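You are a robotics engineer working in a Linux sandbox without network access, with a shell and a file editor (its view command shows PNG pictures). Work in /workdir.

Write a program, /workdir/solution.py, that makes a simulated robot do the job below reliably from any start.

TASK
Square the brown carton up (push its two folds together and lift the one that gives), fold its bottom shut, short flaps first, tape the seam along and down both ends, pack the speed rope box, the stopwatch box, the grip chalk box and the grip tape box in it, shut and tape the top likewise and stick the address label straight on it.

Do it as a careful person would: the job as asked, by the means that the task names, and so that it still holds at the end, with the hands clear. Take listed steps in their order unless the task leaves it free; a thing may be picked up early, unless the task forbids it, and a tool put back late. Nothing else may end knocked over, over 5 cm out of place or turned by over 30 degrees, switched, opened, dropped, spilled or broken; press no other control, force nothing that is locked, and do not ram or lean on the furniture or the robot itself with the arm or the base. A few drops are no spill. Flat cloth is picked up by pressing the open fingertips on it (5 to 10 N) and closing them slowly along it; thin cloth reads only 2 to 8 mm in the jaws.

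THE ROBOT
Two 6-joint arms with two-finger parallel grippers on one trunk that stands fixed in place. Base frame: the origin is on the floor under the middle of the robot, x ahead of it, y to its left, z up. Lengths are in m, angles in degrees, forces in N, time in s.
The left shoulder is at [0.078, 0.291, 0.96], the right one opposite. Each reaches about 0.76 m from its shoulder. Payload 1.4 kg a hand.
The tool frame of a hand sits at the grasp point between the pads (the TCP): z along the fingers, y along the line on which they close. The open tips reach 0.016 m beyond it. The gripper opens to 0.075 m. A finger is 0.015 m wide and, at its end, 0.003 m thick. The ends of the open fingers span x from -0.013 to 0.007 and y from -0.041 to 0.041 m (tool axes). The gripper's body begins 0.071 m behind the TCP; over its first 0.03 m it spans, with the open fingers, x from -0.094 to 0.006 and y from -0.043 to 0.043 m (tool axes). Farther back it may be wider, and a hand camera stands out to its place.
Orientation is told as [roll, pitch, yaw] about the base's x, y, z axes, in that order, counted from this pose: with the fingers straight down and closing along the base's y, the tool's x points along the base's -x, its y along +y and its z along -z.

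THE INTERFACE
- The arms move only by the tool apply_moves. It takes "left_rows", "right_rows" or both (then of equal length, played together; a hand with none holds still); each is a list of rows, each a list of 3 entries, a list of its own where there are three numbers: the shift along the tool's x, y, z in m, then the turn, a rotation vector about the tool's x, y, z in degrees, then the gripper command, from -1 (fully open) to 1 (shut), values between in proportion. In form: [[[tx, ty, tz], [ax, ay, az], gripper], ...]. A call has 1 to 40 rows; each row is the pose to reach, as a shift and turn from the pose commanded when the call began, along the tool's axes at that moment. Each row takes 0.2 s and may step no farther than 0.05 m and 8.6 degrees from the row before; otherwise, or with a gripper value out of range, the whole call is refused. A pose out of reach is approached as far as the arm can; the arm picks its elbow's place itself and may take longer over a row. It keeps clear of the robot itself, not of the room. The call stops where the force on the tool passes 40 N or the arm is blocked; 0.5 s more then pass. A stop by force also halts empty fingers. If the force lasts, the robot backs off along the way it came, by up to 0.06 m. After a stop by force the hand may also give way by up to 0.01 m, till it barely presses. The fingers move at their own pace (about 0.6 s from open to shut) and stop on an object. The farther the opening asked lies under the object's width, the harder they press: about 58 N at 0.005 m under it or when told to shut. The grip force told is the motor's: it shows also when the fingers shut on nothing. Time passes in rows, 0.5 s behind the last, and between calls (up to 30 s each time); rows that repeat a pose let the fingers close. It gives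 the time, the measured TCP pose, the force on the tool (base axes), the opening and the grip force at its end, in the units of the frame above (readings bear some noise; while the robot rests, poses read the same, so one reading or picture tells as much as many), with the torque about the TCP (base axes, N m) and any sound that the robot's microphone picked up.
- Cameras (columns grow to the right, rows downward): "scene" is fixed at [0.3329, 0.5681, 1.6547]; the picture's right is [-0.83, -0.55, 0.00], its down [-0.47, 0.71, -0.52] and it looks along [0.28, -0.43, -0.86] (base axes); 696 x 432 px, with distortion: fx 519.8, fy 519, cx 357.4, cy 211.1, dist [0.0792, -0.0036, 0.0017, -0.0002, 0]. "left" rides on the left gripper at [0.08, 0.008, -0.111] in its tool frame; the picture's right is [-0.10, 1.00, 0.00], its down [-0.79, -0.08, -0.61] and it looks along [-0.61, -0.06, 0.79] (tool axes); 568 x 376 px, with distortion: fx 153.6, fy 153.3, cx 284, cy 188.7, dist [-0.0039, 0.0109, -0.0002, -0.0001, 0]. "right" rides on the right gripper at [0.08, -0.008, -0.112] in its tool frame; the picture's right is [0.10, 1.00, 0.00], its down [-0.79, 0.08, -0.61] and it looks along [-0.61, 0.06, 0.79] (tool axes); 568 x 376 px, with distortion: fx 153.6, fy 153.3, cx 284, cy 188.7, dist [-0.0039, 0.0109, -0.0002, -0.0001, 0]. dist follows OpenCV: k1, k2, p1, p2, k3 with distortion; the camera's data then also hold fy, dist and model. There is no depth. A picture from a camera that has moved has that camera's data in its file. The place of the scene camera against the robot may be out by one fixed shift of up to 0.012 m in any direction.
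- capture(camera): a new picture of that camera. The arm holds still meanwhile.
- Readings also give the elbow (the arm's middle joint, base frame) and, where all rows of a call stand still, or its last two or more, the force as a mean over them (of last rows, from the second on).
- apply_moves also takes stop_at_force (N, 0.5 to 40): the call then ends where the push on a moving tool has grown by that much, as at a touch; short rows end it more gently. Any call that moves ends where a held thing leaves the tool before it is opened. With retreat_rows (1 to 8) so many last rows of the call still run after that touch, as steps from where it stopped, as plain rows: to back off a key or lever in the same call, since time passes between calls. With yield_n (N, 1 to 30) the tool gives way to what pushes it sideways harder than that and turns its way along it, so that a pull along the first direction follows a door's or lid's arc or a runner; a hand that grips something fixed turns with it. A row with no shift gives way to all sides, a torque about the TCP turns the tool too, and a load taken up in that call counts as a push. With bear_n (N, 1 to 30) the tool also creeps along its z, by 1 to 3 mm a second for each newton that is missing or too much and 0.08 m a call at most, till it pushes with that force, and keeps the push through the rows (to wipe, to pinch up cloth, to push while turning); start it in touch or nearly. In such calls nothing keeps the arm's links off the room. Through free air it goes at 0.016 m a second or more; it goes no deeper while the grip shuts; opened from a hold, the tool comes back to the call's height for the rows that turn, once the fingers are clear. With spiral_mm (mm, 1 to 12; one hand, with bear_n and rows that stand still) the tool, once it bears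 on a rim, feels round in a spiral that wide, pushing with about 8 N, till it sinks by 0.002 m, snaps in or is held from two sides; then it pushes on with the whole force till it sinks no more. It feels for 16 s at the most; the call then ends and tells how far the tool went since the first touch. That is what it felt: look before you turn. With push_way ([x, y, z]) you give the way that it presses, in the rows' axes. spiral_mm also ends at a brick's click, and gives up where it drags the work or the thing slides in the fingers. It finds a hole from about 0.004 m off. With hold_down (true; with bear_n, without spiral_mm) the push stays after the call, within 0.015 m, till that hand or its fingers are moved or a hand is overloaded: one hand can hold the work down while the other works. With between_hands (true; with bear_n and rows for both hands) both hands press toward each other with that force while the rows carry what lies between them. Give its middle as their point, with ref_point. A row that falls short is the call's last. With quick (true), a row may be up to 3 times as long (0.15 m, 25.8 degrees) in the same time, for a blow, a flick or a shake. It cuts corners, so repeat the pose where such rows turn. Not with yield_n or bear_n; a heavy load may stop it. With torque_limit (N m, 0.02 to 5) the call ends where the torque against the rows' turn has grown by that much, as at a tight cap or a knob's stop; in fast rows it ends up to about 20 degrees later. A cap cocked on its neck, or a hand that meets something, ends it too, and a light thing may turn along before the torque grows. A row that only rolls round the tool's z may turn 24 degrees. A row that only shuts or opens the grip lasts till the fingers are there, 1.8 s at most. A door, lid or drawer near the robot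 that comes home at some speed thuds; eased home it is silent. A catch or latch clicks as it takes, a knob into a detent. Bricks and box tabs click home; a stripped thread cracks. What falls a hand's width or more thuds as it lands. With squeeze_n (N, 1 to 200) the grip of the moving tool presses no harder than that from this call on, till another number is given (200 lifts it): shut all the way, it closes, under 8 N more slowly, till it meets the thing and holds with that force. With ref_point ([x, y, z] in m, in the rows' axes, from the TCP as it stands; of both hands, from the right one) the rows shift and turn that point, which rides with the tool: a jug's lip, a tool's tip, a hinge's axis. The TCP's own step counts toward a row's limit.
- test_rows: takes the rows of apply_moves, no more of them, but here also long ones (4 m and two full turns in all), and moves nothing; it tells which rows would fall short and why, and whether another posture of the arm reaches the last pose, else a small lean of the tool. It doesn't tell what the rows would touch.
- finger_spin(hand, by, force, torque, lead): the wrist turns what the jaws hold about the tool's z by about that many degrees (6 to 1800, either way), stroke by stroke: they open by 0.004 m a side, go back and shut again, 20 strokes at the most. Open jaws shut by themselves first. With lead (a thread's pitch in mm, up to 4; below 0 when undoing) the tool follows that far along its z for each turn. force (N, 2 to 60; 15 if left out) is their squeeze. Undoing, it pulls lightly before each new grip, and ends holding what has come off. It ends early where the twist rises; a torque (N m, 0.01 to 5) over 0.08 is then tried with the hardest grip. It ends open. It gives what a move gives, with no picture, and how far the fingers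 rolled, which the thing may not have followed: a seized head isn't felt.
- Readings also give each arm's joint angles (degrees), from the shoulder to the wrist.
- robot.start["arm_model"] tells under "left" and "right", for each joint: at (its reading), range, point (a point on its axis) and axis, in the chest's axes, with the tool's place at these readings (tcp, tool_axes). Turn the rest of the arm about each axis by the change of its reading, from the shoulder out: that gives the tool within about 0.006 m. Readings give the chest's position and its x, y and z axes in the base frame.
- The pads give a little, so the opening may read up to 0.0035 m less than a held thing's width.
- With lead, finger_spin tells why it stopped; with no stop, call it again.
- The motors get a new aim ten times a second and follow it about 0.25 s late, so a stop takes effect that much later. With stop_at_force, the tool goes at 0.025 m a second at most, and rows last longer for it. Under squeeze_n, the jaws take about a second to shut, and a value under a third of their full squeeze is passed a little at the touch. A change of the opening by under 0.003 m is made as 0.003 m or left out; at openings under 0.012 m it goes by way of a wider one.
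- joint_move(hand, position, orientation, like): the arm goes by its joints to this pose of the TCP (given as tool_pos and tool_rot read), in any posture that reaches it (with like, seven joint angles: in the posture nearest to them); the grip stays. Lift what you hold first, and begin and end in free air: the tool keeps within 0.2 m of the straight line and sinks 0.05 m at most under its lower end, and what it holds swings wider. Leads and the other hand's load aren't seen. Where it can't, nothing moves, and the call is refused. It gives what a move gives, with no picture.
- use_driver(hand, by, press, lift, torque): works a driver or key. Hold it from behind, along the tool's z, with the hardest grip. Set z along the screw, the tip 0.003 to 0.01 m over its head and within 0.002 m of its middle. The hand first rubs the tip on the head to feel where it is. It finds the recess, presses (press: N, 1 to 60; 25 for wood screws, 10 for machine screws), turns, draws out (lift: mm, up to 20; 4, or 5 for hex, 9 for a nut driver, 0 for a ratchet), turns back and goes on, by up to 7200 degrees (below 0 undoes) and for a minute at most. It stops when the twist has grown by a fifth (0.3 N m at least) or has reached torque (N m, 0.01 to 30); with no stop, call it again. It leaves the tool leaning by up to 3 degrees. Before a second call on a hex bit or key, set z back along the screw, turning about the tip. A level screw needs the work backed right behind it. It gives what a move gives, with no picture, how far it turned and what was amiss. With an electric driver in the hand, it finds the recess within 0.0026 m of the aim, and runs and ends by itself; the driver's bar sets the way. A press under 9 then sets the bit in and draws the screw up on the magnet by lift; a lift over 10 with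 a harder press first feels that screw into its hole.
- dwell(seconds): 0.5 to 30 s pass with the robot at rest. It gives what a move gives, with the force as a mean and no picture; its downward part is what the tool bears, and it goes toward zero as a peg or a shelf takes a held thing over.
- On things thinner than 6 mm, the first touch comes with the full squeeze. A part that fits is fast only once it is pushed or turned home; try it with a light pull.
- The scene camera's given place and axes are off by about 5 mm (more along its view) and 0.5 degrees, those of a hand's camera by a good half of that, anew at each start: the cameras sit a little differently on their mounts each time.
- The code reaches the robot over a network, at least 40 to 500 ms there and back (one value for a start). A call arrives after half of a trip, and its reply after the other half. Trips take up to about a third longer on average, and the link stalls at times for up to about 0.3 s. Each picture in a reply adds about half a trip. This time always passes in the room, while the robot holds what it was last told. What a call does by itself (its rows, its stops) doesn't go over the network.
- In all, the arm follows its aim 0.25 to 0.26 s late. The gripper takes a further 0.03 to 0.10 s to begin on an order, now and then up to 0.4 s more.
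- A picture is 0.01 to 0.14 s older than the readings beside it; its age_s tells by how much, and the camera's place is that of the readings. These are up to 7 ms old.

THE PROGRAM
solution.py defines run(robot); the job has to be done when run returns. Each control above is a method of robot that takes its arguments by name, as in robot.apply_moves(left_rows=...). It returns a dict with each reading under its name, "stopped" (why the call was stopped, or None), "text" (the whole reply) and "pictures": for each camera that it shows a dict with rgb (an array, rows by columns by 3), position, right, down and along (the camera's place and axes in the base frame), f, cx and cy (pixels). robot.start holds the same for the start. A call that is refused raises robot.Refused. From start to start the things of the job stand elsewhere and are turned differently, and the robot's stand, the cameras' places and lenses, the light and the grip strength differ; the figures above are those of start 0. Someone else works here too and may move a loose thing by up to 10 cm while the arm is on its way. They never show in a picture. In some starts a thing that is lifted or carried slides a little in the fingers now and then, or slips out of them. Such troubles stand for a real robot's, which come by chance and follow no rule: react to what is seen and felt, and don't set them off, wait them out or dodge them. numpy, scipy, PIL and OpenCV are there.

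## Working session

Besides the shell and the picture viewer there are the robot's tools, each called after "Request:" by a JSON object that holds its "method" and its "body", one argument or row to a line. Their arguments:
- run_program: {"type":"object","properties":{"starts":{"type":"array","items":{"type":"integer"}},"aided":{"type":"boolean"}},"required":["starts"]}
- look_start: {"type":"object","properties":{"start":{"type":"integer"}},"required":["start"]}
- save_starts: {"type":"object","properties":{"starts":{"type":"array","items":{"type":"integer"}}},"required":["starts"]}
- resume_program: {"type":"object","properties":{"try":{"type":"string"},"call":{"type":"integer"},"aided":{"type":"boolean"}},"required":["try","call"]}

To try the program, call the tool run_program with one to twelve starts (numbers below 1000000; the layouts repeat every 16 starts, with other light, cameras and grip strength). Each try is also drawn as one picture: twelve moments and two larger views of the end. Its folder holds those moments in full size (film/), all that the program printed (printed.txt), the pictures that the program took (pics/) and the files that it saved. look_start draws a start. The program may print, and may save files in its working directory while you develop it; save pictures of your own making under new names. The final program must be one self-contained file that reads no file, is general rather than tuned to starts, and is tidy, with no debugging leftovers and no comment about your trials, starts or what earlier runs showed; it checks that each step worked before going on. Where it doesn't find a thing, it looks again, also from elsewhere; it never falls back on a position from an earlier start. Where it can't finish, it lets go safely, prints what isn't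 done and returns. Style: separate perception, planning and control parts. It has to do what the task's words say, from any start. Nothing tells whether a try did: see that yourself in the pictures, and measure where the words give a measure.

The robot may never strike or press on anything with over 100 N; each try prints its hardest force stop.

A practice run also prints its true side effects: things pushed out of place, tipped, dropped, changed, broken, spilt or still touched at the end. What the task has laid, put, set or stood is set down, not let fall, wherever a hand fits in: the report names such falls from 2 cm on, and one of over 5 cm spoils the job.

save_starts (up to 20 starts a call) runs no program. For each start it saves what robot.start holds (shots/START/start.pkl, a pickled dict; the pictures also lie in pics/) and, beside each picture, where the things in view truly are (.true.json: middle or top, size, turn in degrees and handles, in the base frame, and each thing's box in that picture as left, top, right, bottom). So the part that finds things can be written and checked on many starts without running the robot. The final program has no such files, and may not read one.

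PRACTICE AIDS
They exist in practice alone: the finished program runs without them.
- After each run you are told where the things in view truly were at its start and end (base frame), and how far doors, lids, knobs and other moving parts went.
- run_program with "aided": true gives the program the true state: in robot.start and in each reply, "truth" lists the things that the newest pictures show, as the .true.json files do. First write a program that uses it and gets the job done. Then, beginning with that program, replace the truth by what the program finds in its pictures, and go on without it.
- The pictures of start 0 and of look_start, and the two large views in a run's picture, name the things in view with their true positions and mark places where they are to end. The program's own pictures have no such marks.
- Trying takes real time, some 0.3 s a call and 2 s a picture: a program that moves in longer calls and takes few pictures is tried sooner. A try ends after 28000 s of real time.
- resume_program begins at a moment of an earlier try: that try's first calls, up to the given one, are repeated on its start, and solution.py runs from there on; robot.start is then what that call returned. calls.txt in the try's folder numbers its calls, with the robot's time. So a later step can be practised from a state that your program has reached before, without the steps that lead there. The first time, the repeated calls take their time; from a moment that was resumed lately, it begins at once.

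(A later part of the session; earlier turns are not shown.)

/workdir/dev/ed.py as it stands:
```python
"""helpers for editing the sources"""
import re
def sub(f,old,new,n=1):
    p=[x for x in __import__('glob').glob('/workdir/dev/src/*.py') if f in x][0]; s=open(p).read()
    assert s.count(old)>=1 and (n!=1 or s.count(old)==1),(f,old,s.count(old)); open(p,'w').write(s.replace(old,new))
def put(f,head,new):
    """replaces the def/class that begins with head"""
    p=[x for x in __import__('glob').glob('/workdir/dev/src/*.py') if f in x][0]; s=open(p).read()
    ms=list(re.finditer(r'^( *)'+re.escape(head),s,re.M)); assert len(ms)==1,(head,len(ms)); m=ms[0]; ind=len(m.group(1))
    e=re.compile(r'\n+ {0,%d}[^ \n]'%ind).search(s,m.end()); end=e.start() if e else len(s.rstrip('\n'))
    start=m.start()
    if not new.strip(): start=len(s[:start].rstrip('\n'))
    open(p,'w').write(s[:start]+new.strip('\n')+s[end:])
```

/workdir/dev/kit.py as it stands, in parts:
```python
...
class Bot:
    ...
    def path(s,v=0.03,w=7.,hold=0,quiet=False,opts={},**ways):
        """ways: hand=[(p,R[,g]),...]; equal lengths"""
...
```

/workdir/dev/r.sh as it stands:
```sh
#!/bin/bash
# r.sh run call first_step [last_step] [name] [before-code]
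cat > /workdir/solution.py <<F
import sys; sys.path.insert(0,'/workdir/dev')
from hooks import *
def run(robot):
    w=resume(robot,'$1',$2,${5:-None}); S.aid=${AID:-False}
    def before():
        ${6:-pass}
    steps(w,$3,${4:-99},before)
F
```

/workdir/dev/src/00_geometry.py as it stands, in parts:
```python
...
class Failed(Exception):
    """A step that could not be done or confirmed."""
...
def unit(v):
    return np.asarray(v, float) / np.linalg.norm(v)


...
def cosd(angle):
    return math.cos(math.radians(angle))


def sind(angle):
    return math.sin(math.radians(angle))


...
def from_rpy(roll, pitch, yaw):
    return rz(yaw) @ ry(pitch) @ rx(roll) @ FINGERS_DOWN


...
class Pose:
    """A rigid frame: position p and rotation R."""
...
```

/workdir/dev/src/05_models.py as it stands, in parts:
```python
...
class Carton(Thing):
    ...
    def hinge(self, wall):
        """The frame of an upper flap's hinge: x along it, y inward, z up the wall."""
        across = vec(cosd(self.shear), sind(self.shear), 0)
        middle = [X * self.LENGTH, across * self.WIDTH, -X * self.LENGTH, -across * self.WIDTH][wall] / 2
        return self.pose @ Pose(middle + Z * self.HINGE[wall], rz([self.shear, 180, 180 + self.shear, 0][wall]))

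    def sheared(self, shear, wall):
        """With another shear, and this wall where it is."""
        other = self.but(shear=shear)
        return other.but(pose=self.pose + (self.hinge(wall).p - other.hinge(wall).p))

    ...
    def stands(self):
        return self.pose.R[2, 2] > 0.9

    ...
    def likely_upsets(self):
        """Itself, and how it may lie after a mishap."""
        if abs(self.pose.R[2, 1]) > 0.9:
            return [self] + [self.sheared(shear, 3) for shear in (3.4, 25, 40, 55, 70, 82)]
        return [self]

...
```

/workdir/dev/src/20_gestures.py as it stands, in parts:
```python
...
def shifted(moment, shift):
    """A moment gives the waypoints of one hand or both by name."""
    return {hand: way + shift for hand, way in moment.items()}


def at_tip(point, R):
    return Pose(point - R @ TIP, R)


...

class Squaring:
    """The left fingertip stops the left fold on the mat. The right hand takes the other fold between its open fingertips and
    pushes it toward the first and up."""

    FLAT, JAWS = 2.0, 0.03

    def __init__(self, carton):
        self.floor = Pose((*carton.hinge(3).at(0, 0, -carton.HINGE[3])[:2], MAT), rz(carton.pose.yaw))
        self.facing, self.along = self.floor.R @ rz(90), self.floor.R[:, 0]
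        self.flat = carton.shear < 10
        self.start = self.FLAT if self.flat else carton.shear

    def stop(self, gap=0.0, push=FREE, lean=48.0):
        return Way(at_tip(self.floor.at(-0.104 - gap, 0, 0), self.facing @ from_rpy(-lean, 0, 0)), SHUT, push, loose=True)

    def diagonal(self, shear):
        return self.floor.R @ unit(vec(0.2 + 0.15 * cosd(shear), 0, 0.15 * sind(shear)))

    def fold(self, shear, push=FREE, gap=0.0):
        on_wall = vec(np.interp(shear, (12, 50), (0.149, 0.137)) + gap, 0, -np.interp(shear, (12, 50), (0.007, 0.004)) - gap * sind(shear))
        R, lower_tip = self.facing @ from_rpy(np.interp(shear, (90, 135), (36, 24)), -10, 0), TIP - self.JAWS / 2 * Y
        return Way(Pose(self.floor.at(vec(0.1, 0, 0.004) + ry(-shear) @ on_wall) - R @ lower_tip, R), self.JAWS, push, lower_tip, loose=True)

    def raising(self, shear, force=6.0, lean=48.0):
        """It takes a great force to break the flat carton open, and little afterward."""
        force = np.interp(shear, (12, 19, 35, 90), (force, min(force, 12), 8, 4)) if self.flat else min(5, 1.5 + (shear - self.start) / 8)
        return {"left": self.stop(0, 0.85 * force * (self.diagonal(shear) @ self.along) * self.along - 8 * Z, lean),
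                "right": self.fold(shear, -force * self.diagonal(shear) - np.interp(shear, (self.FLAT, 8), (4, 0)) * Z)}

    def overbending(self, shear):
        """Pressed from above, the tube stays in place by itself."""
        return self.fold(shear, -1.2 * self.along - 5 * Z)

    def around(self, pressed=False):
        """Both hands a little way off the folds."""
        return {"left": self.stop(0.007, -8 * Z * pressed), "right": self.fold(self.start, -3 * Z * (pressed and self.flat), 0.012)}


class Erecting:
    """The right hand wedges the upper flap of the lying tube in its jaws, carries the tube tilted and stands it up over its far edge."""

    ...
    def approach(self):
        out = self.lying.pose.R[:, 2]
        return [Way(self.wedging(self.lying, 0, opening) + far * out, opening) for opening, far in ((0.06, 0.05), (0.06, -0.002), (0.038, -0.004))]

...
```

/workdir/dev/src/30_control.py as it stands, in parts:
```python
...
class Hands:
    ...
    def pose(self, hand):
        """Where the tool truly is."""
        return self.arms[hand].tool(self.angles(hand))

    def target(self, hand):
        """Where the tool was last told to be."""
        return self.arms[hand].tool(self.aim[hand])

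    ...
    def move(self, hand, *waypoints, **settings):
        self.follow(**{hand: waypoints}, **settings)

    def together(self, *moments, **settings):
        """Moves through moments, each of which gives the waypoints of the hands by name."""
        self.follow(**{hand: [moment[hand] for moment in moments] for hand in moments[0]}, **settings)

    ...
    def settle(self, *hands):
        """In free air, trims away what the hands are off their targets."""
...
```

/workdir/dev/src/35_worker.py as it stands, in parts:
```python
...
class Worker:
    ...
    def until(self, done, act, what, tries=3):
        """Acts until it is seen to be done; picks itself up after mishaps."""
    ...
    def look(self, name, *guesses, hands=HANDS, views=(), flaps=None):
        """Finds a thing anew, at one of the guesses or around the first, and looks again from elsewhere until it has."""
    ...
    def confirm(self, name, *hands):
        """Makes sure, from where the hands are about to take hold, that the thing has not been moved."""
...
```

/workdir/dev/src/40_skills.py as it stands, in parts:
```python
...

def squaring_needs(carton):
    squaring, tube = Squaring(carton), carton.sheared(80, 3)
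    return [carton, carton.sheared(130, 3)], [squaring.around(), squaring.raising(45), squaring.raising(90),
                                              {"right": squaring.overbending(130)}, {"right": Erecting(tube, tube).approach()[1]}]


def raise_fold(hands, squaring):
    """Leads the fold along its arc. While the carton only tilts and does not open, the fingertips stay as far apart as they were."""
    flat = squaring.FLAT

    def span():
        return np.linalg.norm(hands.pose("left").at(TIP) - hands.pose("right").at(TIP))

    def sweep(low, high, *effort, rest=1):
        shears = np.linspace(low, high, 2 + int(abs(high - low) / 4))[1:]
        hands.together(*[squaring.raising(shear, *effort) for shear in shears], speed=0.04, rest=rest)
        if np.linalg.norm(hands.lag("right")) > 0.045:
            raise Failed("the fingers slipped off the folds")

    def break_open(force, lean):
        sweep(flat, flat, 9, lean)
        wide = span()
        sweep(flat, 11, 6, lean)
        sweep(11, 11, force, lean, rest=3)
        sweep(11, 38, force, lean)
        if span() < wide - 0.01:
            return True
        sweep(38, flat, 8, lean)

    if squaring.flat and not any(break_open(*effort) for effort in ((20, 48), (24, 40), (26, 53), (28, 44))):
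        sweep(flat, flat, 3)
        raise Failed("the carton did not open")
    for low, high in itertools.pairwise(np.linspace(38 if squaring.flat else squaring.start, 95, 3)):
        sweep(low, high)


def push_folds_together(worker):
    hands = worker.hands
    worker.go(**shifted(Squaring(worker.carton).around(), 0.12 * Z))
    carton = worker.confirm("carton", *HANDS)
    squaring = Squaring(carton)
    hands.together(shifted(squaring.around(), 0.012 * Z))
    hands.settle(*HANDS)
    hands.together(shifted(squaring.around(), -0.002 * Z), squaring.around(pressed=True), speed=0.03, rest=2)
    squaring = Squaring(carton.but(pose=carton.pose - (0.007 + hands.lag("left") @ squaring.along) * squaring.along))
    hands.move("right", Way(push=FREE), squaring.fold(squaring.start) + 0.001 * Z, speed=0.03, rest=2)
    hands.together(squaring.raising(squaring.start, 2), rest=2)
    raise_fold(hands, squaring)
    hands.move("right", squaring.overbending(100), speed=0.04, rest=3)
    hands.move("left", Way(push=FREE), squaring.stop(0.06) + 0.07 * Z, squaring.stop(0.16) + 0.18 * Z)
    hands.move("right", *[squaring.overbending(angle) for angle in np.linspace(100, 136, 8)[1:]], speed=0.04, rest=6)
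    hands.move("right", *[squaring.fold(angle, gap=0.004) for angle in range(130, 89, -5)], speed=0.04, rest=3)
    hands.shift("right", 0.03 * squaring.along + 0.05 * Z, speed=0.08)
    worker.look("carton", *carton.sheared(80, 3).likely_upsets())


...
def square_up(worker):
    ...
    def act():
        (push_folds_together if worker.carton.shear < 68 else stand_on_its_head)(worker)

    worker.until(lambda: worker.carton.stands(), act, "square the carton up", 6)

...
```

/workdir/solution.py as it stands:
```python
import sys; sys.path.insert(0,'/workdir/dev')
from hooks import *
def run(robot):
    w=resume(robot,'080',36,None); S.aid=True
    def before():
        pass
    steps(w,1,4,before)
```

```bash
cd /workdir/dev; export OMP_NUM_THREADS=1 OPENBLAS_NUM_THREADS=1; sed -i 's/; s\/0\\.(\[0-9\]{1,3})\/.\\1\/g/; s\/([^0-9])0\\.([0-9]{1,3})\/\\1.\\2\/g/' m.sh; cat m.sh; cat > /tmp/e.py <<'E'
import sys; sys.path.insert(0,'/workdir/dev')
from ed import *
put('20_','class Squaring:','''
class Squaring:
    """The left fingertip stops the left fold on the mat; the right hand pushes the other fold toward it and up.

    The flat carton gives only to a push at the height of its hinge, which is where the edge of one finger stands while the other
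    rests on the mat. Once it is a little open, the fold is taken between the open fingertips."""

    FLAT = 2.0

    def __init__(self, carton):
        self.floor = Pose((*carton.hinge(3).at(0, 0, -carton.HINGE[3])[:2], MAT), rz(carton.pose.yaw))
        self.facing, self.along = self.floor.R @ rz(90), self.floor.R[:, 0]
        self.flat = carton.shear < 15
        self.start = self.FLAT if self.flat else carton.shear

    def stop(self, gap=0.0, push=FREE):
        return Way(at_tip(self.floor.at(-0.104 - gap, 0, 0), self.facing @ from_rpy(-43, 0, 0)), SHUT, push, loose=True)

    def diagonal(self, shear):
        return self.floor.R @ unit(vec(0.2 + 0.15 * cosd(shear), 0, 0.15 * sind(shear)))

    def fold(self, shear, push=FREE, gap=0.0):
        if self.flat:
            jaws, roll, on_wall, at = 0.008, 40, vec(0.15 + gap, 0, 0), TIP + 0.007 * Y
        else:
            jaws, roll, at = 0.03, np.interp(shear, (90, 135), (36, 24)), TIP - 0.015 * Y
            on_wall = vec(0.137 + gap, 0, -np.interp(shear, (20, 50), (0.009, 0.004)) - gap * sind(shear))
        R = self.facing @ from_rpy(roll, -10 * (not self.flat), 0)
        return Way(Pose(self.floor.at(vec(0.1, 0, 0.0037) + ry(-shear) @ on_wall) - R @ at, R), jaws, push, at, loose=True)

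    def raising(self, shear, force=4.0):
        """It takes a great force to break the flat carton open, and little afterward."""
        force = np.interp(shear, (12, 19, 35, 80), (force, min(force, 11), 8, 4)) if self.flat else min(4, 1.5 + (shear - self.start) / 12)
        return {"left": self.stop(0, 0.85 * force * (self.diagonal(shear) @ self.along) * self.along - 8 * Z),
                "right": self.fold(shear, -force * self.diagonal(shear) - np.interp(shear, (self.FLAT, 6), (4, 0)) * Z)}

    def overbending(self, shear):
        """Pressed from above, the tube stays in place by itself."""
        return self.fold(shear, -1.2 * self.along - 5 * Z)

    def around(self, pressed=False):
        """Both hands a little way off the folds."""
        return {"left": self.stop(0.007, -8 * Z * pressed), "right": self.fold(self.start, -3 * Z * (pressed and self.flat), 0.012)}
''')
put('40_','def squaring_needs(','''
def squaring_needs(carton):
    tube = carton.sheared(80, 3)
    first, second = Squaring(carton), Squaring(tube)
    return [carton, carton.sheared(130, 3)], [first.around(), first.raising(75), second.raising(95), {"right": second.overbending(135)},
                                              {"right": Erecting(tube, tube).approach()[1]}]
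''')
put('40_','def raise_fold(','''
def take_by_the_folds(worker):
    hands = worker.hands
    worker.go(**shifted(Squaring(worker.carton).around(), 0.12 * Z))
    carton = worker.confirm("carton", *HANDS)
    squaring = Squaring(carton)
    hands.together(shifted(squaring.around(), 0.015 * Z))
    hands.settle(*HANDS)
    hands.together(shifted(squaring.around(), -0.002 * Z), squaring.around(pressed=True), speed=0.03, rest=2)
    squaring = Squaring(carton.but(pose=carton.pose - (0.007 + hands.lag("left") @ squaring.along) * squaring.along))
    hands.move("right", Way(push=-Z), squaring.fold(squaring.start, -Z), speed=0.03, rest=2)
    return squaring


def lead_fold(hands, squaring, start, goal, force=4.0, rest=1):
    shears = np.linspace(start, goal, 2 + int(abs(goal - start) / 4))[1:]
    hands.together(*[squaring.raising(shear, force) for shear in shears], speed=0.04, rest=rest)
    if np.linalg.norm(hands.lag("right")) > 0.04:
        raise Failed("the fingers slipped off the folds")


def leave_the_fold(hands, squaring, start, goal):
    hands.move("right", *[squaring.fold(shear, gap=0.003) for shear in np.linspace(start, goal, 10)[1:]], speed=0.04)
    hands.move("right", Way(hands.target("right"), 0.045) + (0.02 * squaring.along + 0.03 * Z))


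def break_open(worker):
    """While the carton only tilts and does not open, the fingertips stay as far apart as they were."""
    hands, squaring = worker.hands, take_by_the_folds(worker)
    lead, flat = functools.partial(lead_fold, hands, squaring), squaring.FLAT

    def span():
        return np.linalg.norm(hands.pose("left").at(TIP) - hands.pose("right").at(TIP))

    lead(flat, flat, 2)
    for force in (15, 21, 27):
        lead(flat, flat, 9)
        wide = span()
        lead(flat, 10, 9)
        lead(10, 10, force, rest=3)
        lead(10, 38, force)
        if span() < wide - 0.01:
            lead(38, 78)
            leave_the_fold(hands, squaring, 78, 35)
            break
        lead(38, flat, 8)
    else:
        lead(flat, flat, 0)
    hands.move("left", Way(push=FREE), squaring.stop(0.03) + 0.05 * Z)
    worker.look("carton", *worker.carton.sheared(30, 3).likely_upsets())
''')
put('40_','def push_folds_together(','''
def overbend_folds(worker):
    """The creases keep more than half of their greatest bend."""
    hands, squaring = worker.hands, take_by_the_folds(worker)
    for start, goal in itertools.pairwise(np.linspace(squaring.start, 95, 3)):
        lead_fold(hands, squaring, start, goal)
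    hands.move("right", squaring.overbending(100), speed=0.04, rest=3)
    hands.move("left", Way(push=FREE), squaring.stop(0.06) + 0.07 * Z, squaring.stop(0.16) + 0.18 * Z)
    hands.move("right", *[squaring.overbending(shear) for shear in np.linspace(100, 136, 8)[1:]], speed=0.04, rest=6)
    leave_the_fold(hands, squaring, 136, 88)
    worker.look("carton", *worker.carton.sheared(80, 3).likely_upsets())
''')
sub('40_','''        (push_folds_together if worker.carton.shear < 68 else stand_on_its_head)(worker)

    worker.until(lambda: worker.carton.stands(), act, "square the carton up", 6)''','''        shear = worker.carton.shear
        (break_open if shear < 15 else overbend_folds if shear < 66 else stand_on_its_head)(worker)

    worker.until(lambda: worker.carton.stands(), act, "square the carton up", 10)''')
E
python /tmp/e.py; AID=True ./r.sh 080 36 1 4
```

```text
#!/bin/bash
# m.sh first last [run]: moves between these calls
d=$(ls -d /workdir/runs/${3:-}*/ | tail -1)
awk -v a=$1 -v b=$2 '$1>=a && $1<=b' $d/moves.txt | sed -E 's/ [0-9]+s ([a-z_]{1,7})[a-z_]*:/ \1:/; s/\[ +/[/g; s/ +/ /g; s/ w0\.0//g; s/ (bw|rw)=[-0-9]+//g; s/ [a-z]{3}=-?[01]\b//g; s/lag//g; s/, /,/g; s/([^0-9])0\.([0-9]{1,3})/\1.\2/g' | cut -c1-170
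```

Request:
{"method": "resume_program", "body": {
  "try": "080_start3",
  "call": 36,
  "aided": true
}}

```text
start 3: the program ran to its end; ended at 842 s after 311 calls; force stops 1, the hardest at 40 N; side effects: none; picture: runs/091_start3/film.png
truly, at the start (base frame, m): brown carton middle [0.482, -0.024, 0.724], turned -102.0 degrees; speed rope box middle [0.516, 0.324, 0.738], turned 65.0 degrees; brown carton inside top [0.441, -0.016, 0.8], turned -102.0 degrees; stopwatch box middle [0.387, 0.178, 0.735], turned 100.0 degrees; grip chalk box middle [0.701, -0.032, 0.738], turned -16.0 degrees; grip tape box middle [0.638, 0.22, 0.737], turned 117.0 degrees; address label middle [0.746, -0.263, 0.795], turned -77.0 degrees; brown carton back bottom flap middle [0.367, -0.153, 0.733], turned to 0.0 degrees (shut 90.0, open 0.0); brown carton left bottom flap middle [0.406, 0.017, 0.73], turned to 0.0 degrees (shut 90.0, open 0.0); brown carton back wall middle [0.451, -0.171, 0.733], turned to 178.0 degrees (shut 90.0, open 0.0); brown carton front bottom flap middle [0.397, -0.007, 0.724], turned to 0.0 degrees (shut 90.0, open 0.0); brown carton left wall middle [0.487, 0.0, 0.73], turned to 2.0 degrees (shut 90.0, open 0.0); brown carton back top flap middle [0.536, -0.189, 0.733], turned to 0.0 degrees (shut 90.0, open 0.0); brown carton left top flap middle [0.568, -0.016, 0.73], turned to 0.0 degrees (shut 90.0, open 0.0); brown carton front top flap middle [0.567, -0.042, 0.724], turned to 0.0 degrees (shut 90.0, open 0.0); red tape gun middle [0.51, -0.42, 0.749], turned 1.0 degrees
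truly, at the end (base frame, m): brown carton middle [0.436, -0.141, 0.846], turned -32.0 degrees; speed rope box middle [0.516, 0.324, 0.738], turned 65.0 degrees; brown carton inside top [0.476, -0.075, 0.888], turned -32.0 degrees; stopwatch box middle [0.387, 0.178, 0.735], turned 100.0 degrees; grip chalk box middle [0.701, -0.032, 0.738], turned -16.0 degrees; grip tape box middle [0.638, 0.22, 0.737], turned 117.0 degrees; address label middle [0.746, -0.263, 0.795], turned -77.0 degrees; brown carton left bottom flap middle [0.422, -0.042, 0.891], turned to 88.9 degrees (shut 90.0, open 0.0); brown carton back bottom flap middle [0.497, -0.042, 0.902], turned to 77.9 degrees (shut 90.0, open 0.0); brown carton front bottom flap middle [0.455, -0.109, 0.904], turned to 75.1 degrees (shut 90.0, open 0.0); brown carton left wall middle [0.39, -0.022, 0.846], turned to 89.9 degrees (shut 90.0, open 0.0); brown carton back wall middle [0.517, -0.01, 0.846], turned to 90.1 degrees (shut 90.0, open 0.0); brown carton right bottom flap middle [0.531, -0.109, 0.891], turned to 88.9 degrees (shut 90.0, open 0.0); brown carton left top flap middle [0.39, -0.022, 0.764], turned to 0.0 degrees (shut 90.0, open 0.0); brown carton right wall middle [0.563, -0.129, 0.846], turned to 89.9 degrees (shut 90.0, open 0.0); brown carton back top flap middle [0.517, -0.01, 0.76], turned to 0.3 degrees (shut 90.0, open 0.0)
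truly, parts that move: brown carton back bottom flap turns from 90 (shut) to 0 (open) degrees: 0 at the start, -14.9 to 90.3 on the way, 77.9 at the end; brown carton left bottom flap turns from 90 (shut) to 0 (open) degrees: 0 at the start, 0 to 130.2 on the way, 88.9 at the end; brown carton back wall turns from 90 (shut) to 0 (open) degrees: 178 at the start, 45 to 178 on the way, 90.1 at the end; brown carton front bottom flap turns from 90 (shut) to 0 (open) degrees: 0 at the start, -9.3 to 90.3 on the way, 75.1 at the end; brown carton left wall turns from 90 (shut) to 0 (open) degrees: 2 at the start, 2 to 135 on the way, 89.9 at the end; brown carton back top flap turns from 90 (shut) to 0 (open) degrees: 0 at the start, -5.6 to 3.2 on the way, 0.3 at the end; brown carton left top flap turns from 90 (shut) to 0 (open) degrees: 0 at the start, 0 to 0 on the way, 0 at the end; brown carton front top flap turns from 90 (shut) to 0 (open) degrees: 0 at the start, -4.2 to 2.6 on the way, 1.5 at the end
While trying to square the carton up: stopped in row 5 (left hand): the force on the tool passed its limit at 40 N (the readings are from after the stop); the commanded pose is now the measured one
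While trying to fold a short flap: stopped in row 4 (left hand): the arm was blocked; the commanded pose is now the measured one
DONE
```

```bash
cd /workdir; ls runs | tail -5; wc -l dev/src/*.py
```

```text
087_start3
088_start3
089_start3
090_start3
091_start3
   254 dev/src/00_geometry.py
   286 dev/src/05_models.py
   276 dev/src/08_seeing.py
   170 dev/src/10_calibration.py
    49 dev/src/12_tracking.py
   334 dev/src/20_gestures.py
   195 dev/src/25_planning.py
   210 dev/src/30_control.py
   256 dev/src/35_worker.py
   711 dev/src/40_skills.py
    21 dev/src/60_job.py
  2762 total
```

```bash
cd /workdir; cat runs/091*/trace.txt | cut -c1-220
```

```text
36 52s square_up
 36 52s drag_flat (0.457,-0.097,0.729) y-103 zz0.0 sh3 up[0 0 0 0]
    ~40 carton 2v (0.470,-0.095,0.729) y-102 zz0.0 sh3 up[0 0 0 0] sup0.62 ERR -2,1,0 y-0.2 t1 sh0 up[0 0 0 0] 0.5s 
    ~46 carton 2v (0.465,-0.097,0.728) y-102 zz0.0 sh3 up[-0 0 0 0] sup0.45 ERR -2,-0,-0 y0.4 t1 sh-0 up[0 0 0 0] 0.5s 
 46 76s drag_flat (0.457,-0.097,0.729) y-103 zz0.0 sh3 up[0 0 0 0]
    ~50 carton 2v (0.466,-0.096,0.728) y-103 zz0.0 sh3 up[-0 0 0 0] sup0.50 ERR -1,1,-0 y0.1 t1 sh-0 up[0 0 0 0] 0.5s 
    ~56 carton 2v (0.462,-0.097,0.728) y-103 zz0.0 sh3 up[-0 0 0 0] sup0.43 ERR -3,-0,-0 y0.1 t1 sh-0 up[0 0 0 0] 0.5s 
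 56 95s drag_flat (0.457,-0.097,0.729) y-103 zz0.0 sh3 up[0 0 0 0]
    ~60 carton 2v (0.464,-0.096,0.727) y-103 zz0.0 sh3 up[-0 0 0 0] sup0.46 ERR -1,1,-1 y-0.2 t1 sh-0 up[0 0 0 0] 0.5s 
    ~66 carton 2v (0.460,-0.098,0.728) y-104 zz0.0 sh3 up[-0 0 0 0] sup0.42 ERR 0,-1,0 y-0.5 t1 sh-0 up[0 0 0 0] 0.5s 
 66 113s break_open
  66 113s take_by_the_folds
     ~70 carton 2v (0.457,-0.097,0.728) y-103 zz0.0 sh3 up[-0 0 0 0] sup0.47 ERR -3,0,0 y0.2 t1 sh0 up[0 0 0 0] 0.4s 
   !! 79 apply_moves stopped in row 5 (left hand): the force on the tool passed its limit at 40 N (the readings are from after the stop); the commanded pose is now the measured one ['stopped in row 5 (left hand): the for
  81 FAILED in break_open: stopped in row 5 (left hand): the force on the tool passed its limit at 40 N (the readings are from after the stop); the commanded pose is now the measured one
   PRINT While trying to square the carton up: stopped in row 5 (left hand): the force on the tool passed its limit at 40 N (the readings are from after the stop); the commanded pose is now the measured one
 81 142s recover
    ~88 carton 2v (0.451,-0.124,0.728) y-102 zz0.0 sh3 up[-0 0 0 0] sup0.49 ERR -2,-1,-1 y-0.1 t1 sh-0 up[0 0 0 nan] 0.8s 
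 88 154s break_open
  88 154s take_by_the_folds
     ~92 carton 2v (0.451,-0.124,0.729) y-102 zz0.0 sh4 up[-0 0 0 0] sup0.49 ERR -2,-1,0 y-0.2 t1 sh0 up[0 0 0 0] 0.5s 
    ~110 carton 2v NOT FOUND 1.0s true (0.456,-0.106,0.760) y-102 zz-0.0 sh27 up[-0 0 0 0]
 110 208s overbend_folds
  110 208s take_by_the_folds
     ~114 carton 2v (0.455,-0.104,0.761) y-102 zz0.0 sh26 up[-0 0 0 0] sup0.43 ERR -1,2,1 y0.3 t0 sh-1 up[0 0 0 0] 0.5s 
    ~130 carton 2v (0.475,-0.026,0.801) y-99 zz0.0 sh80 up[-0 0 0 0] sup0.35 ERR -0,9,1 y1.6 t0 sh-5 up[0 0 0 -0] 0.8s 
 130 264s stand_on_its_head
    ~141 carton 2v (0.454,-0.061,0.846) y-90 zz1.0 sh84 up[0 0 0 0] sup0.35 ERR 3,-11,0 y0.3 t0 sh7 up[0 -0 0 -0] 0.7s 
141 302s fold_bottom
 141 302s crease_short_flap left
    ~173 carton 2v (0.449,-0.069,0.846) y-91 zz1.0 sh90 up[-0 0 21 0] sup0.31 ERR 4,-9,-0 y-1.6 t0 sh6 up[0 1 -13 2] 1.1s 
 173 362s crease_short_flap left
   !! 184 apply_moves stopped in row 4 (left hand): the arm was blocked; the commanded pose is now the measured one ['stopped in row 4 (left hand): the arm was blocked; the commanded pose is now the measured one']
  186 FAILED in crease_short_flap: stopped in row 4 (left hand): the arm was blocked; the commanded pose is now the measured one
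   PRINT While trying to fold a short flap: stopped in row 4 (left hand): the arm was blocked; the commanded pose is now the measured one
 186 388s recover
    ~195 carton 2v NOT FOUND 0.8s true (0.443,-0.064,0.846) y-90 zz1.0 sh87 up[-0 -1 43 -2]
 195 409s crease_short_flap left
    ~213 carton 2v (0.442,-0.069,0.846) y-91 zz1.0 sh90 up[-0 -1 77 -2] sup0.37 ERR 2,-5,0 y-0.7 t0 sh3 up[0 -1 5 -0] 0.7s 
 213 455s crease_short_flap right
    ~221 carton 2v (0.443,-0.067,0.846) y-89 zz1.0 sh86 up[-0 -0 72 -1] sup0.35 ERR 1,-2,0 y1.4 t0 sh-1 up[0 1 0 -1] 0.6s 
    ~240 carton 2v NOT FOUND 0.9s true (0.449,-0.062,0.846) y-89 zz1.0 sh87 up[74 -4 72 -2]
 240 521s tow (0.487,-0.065,0.846) y-33 zz1.0 sh87 up[74 -4 72 -2]
    ~249 carton 2v (0.485,-0.075,0.846) y-34 zz1.0 sh87 up[74 -4 72 -2] sup0.35 ERR 2,-1,0 y0.5 t0 sh-1 up[0 0 0 -1] 0.6s 
 249 545s fold_long_flaps
  249 545s turn_long_flap 1
     ~265 carton 2v (0.484,-0.073,0.846) y-33 zz1.0 sh87 up[74 38 72 -1] sup0.36 ERR -1,-0,0 y0.5 t0 sh-1 up[-14 2 -11 -0] 0.7s 
  265 597s turn_long_flap 3
     ~277 carton 2v NOT FOUND 0.7s true (0.483,-0.073,0.846) y-34 zz1.0 sh89 up[86 28 86 33]
  277 630s press_long_flaps
     ~290 carton 2v (0.482,-0.075,0.846) y-32 zz1.0 sh91 up[86 47 86 47] sup0.40 ERR -0,-1,0 y-0.2 t0 sh1 up[-1 -0 -0 -0] 0.6s 
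290 666s tape_seam
 290 666s lay_gun_ready
  290 666s shift_gun (0.460,-0.419,0.749) y58 lay the tape gun ready
   290 666s take_gun
      ~292 tape gun 1v NOT FOUND 0.3s true (0.517,-0.419,0.749) y1
   296 683s put_gun (0.460,-0.419,0.749) y58
      ~302 tape gun 1v (0.458,-0.417,0.749) y59 sup0.34 ERR -0,1,0 y0.4 t0 0.3s 
 303 701s hold_flaps_shut
    ~309 carton 2v (0.479,-0.076,0.846) y-33 zz1.0 sh90 up[90 90 90 90] sup0.37 ERR -2,-1,0 y-1.1 t0 sh0 up[0 -0 0 -0] 0.6s 
 309 715s take_gun
    ~311 tape gun 1v (0.458,-0.421,0.749) y58 sup0.49 ERR -0,-3,0 y-0.6 t0 0.3s 
 318 738s run_gun_along
    ~319 cargo tape gun moved [ 0.  1. -3.] [-0.  4.  0.] sup0.39 ERR(tool) [1. 0. 1.] tilt 0 mine 4
    ~322 cargo tape gun moved [ 2. -0.  5.] [ 0. -2.  0.] sup0.31 ERR(tool) [9. 1. 1.] tilt 99 mine 92
   !! 326 apply_moves None ['heard: rip']
   !! 329 apply_moves None ['heard: snap']
   !! 330 apply_moves None ['heard: rip']
   !! 332 apply_moves None ['heard: snap']
 336 810s put_gun (0.458,-0.418,0.749) y58
    ~343 tape gun 1v (0.465,-0.419,0.749) y60 sup0.53 ERR 2,1,0 y-0.1 t0 0.3s 
   ~347 carton 2v (0.481,-0.074,0.846) y-30 zz1.0 sh90 up[90 78 90 76] sup0.43 ERR -1,0,0 y1.0 t0 sh-0 up[1 0 1 1] 0.6s 
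347 end
```

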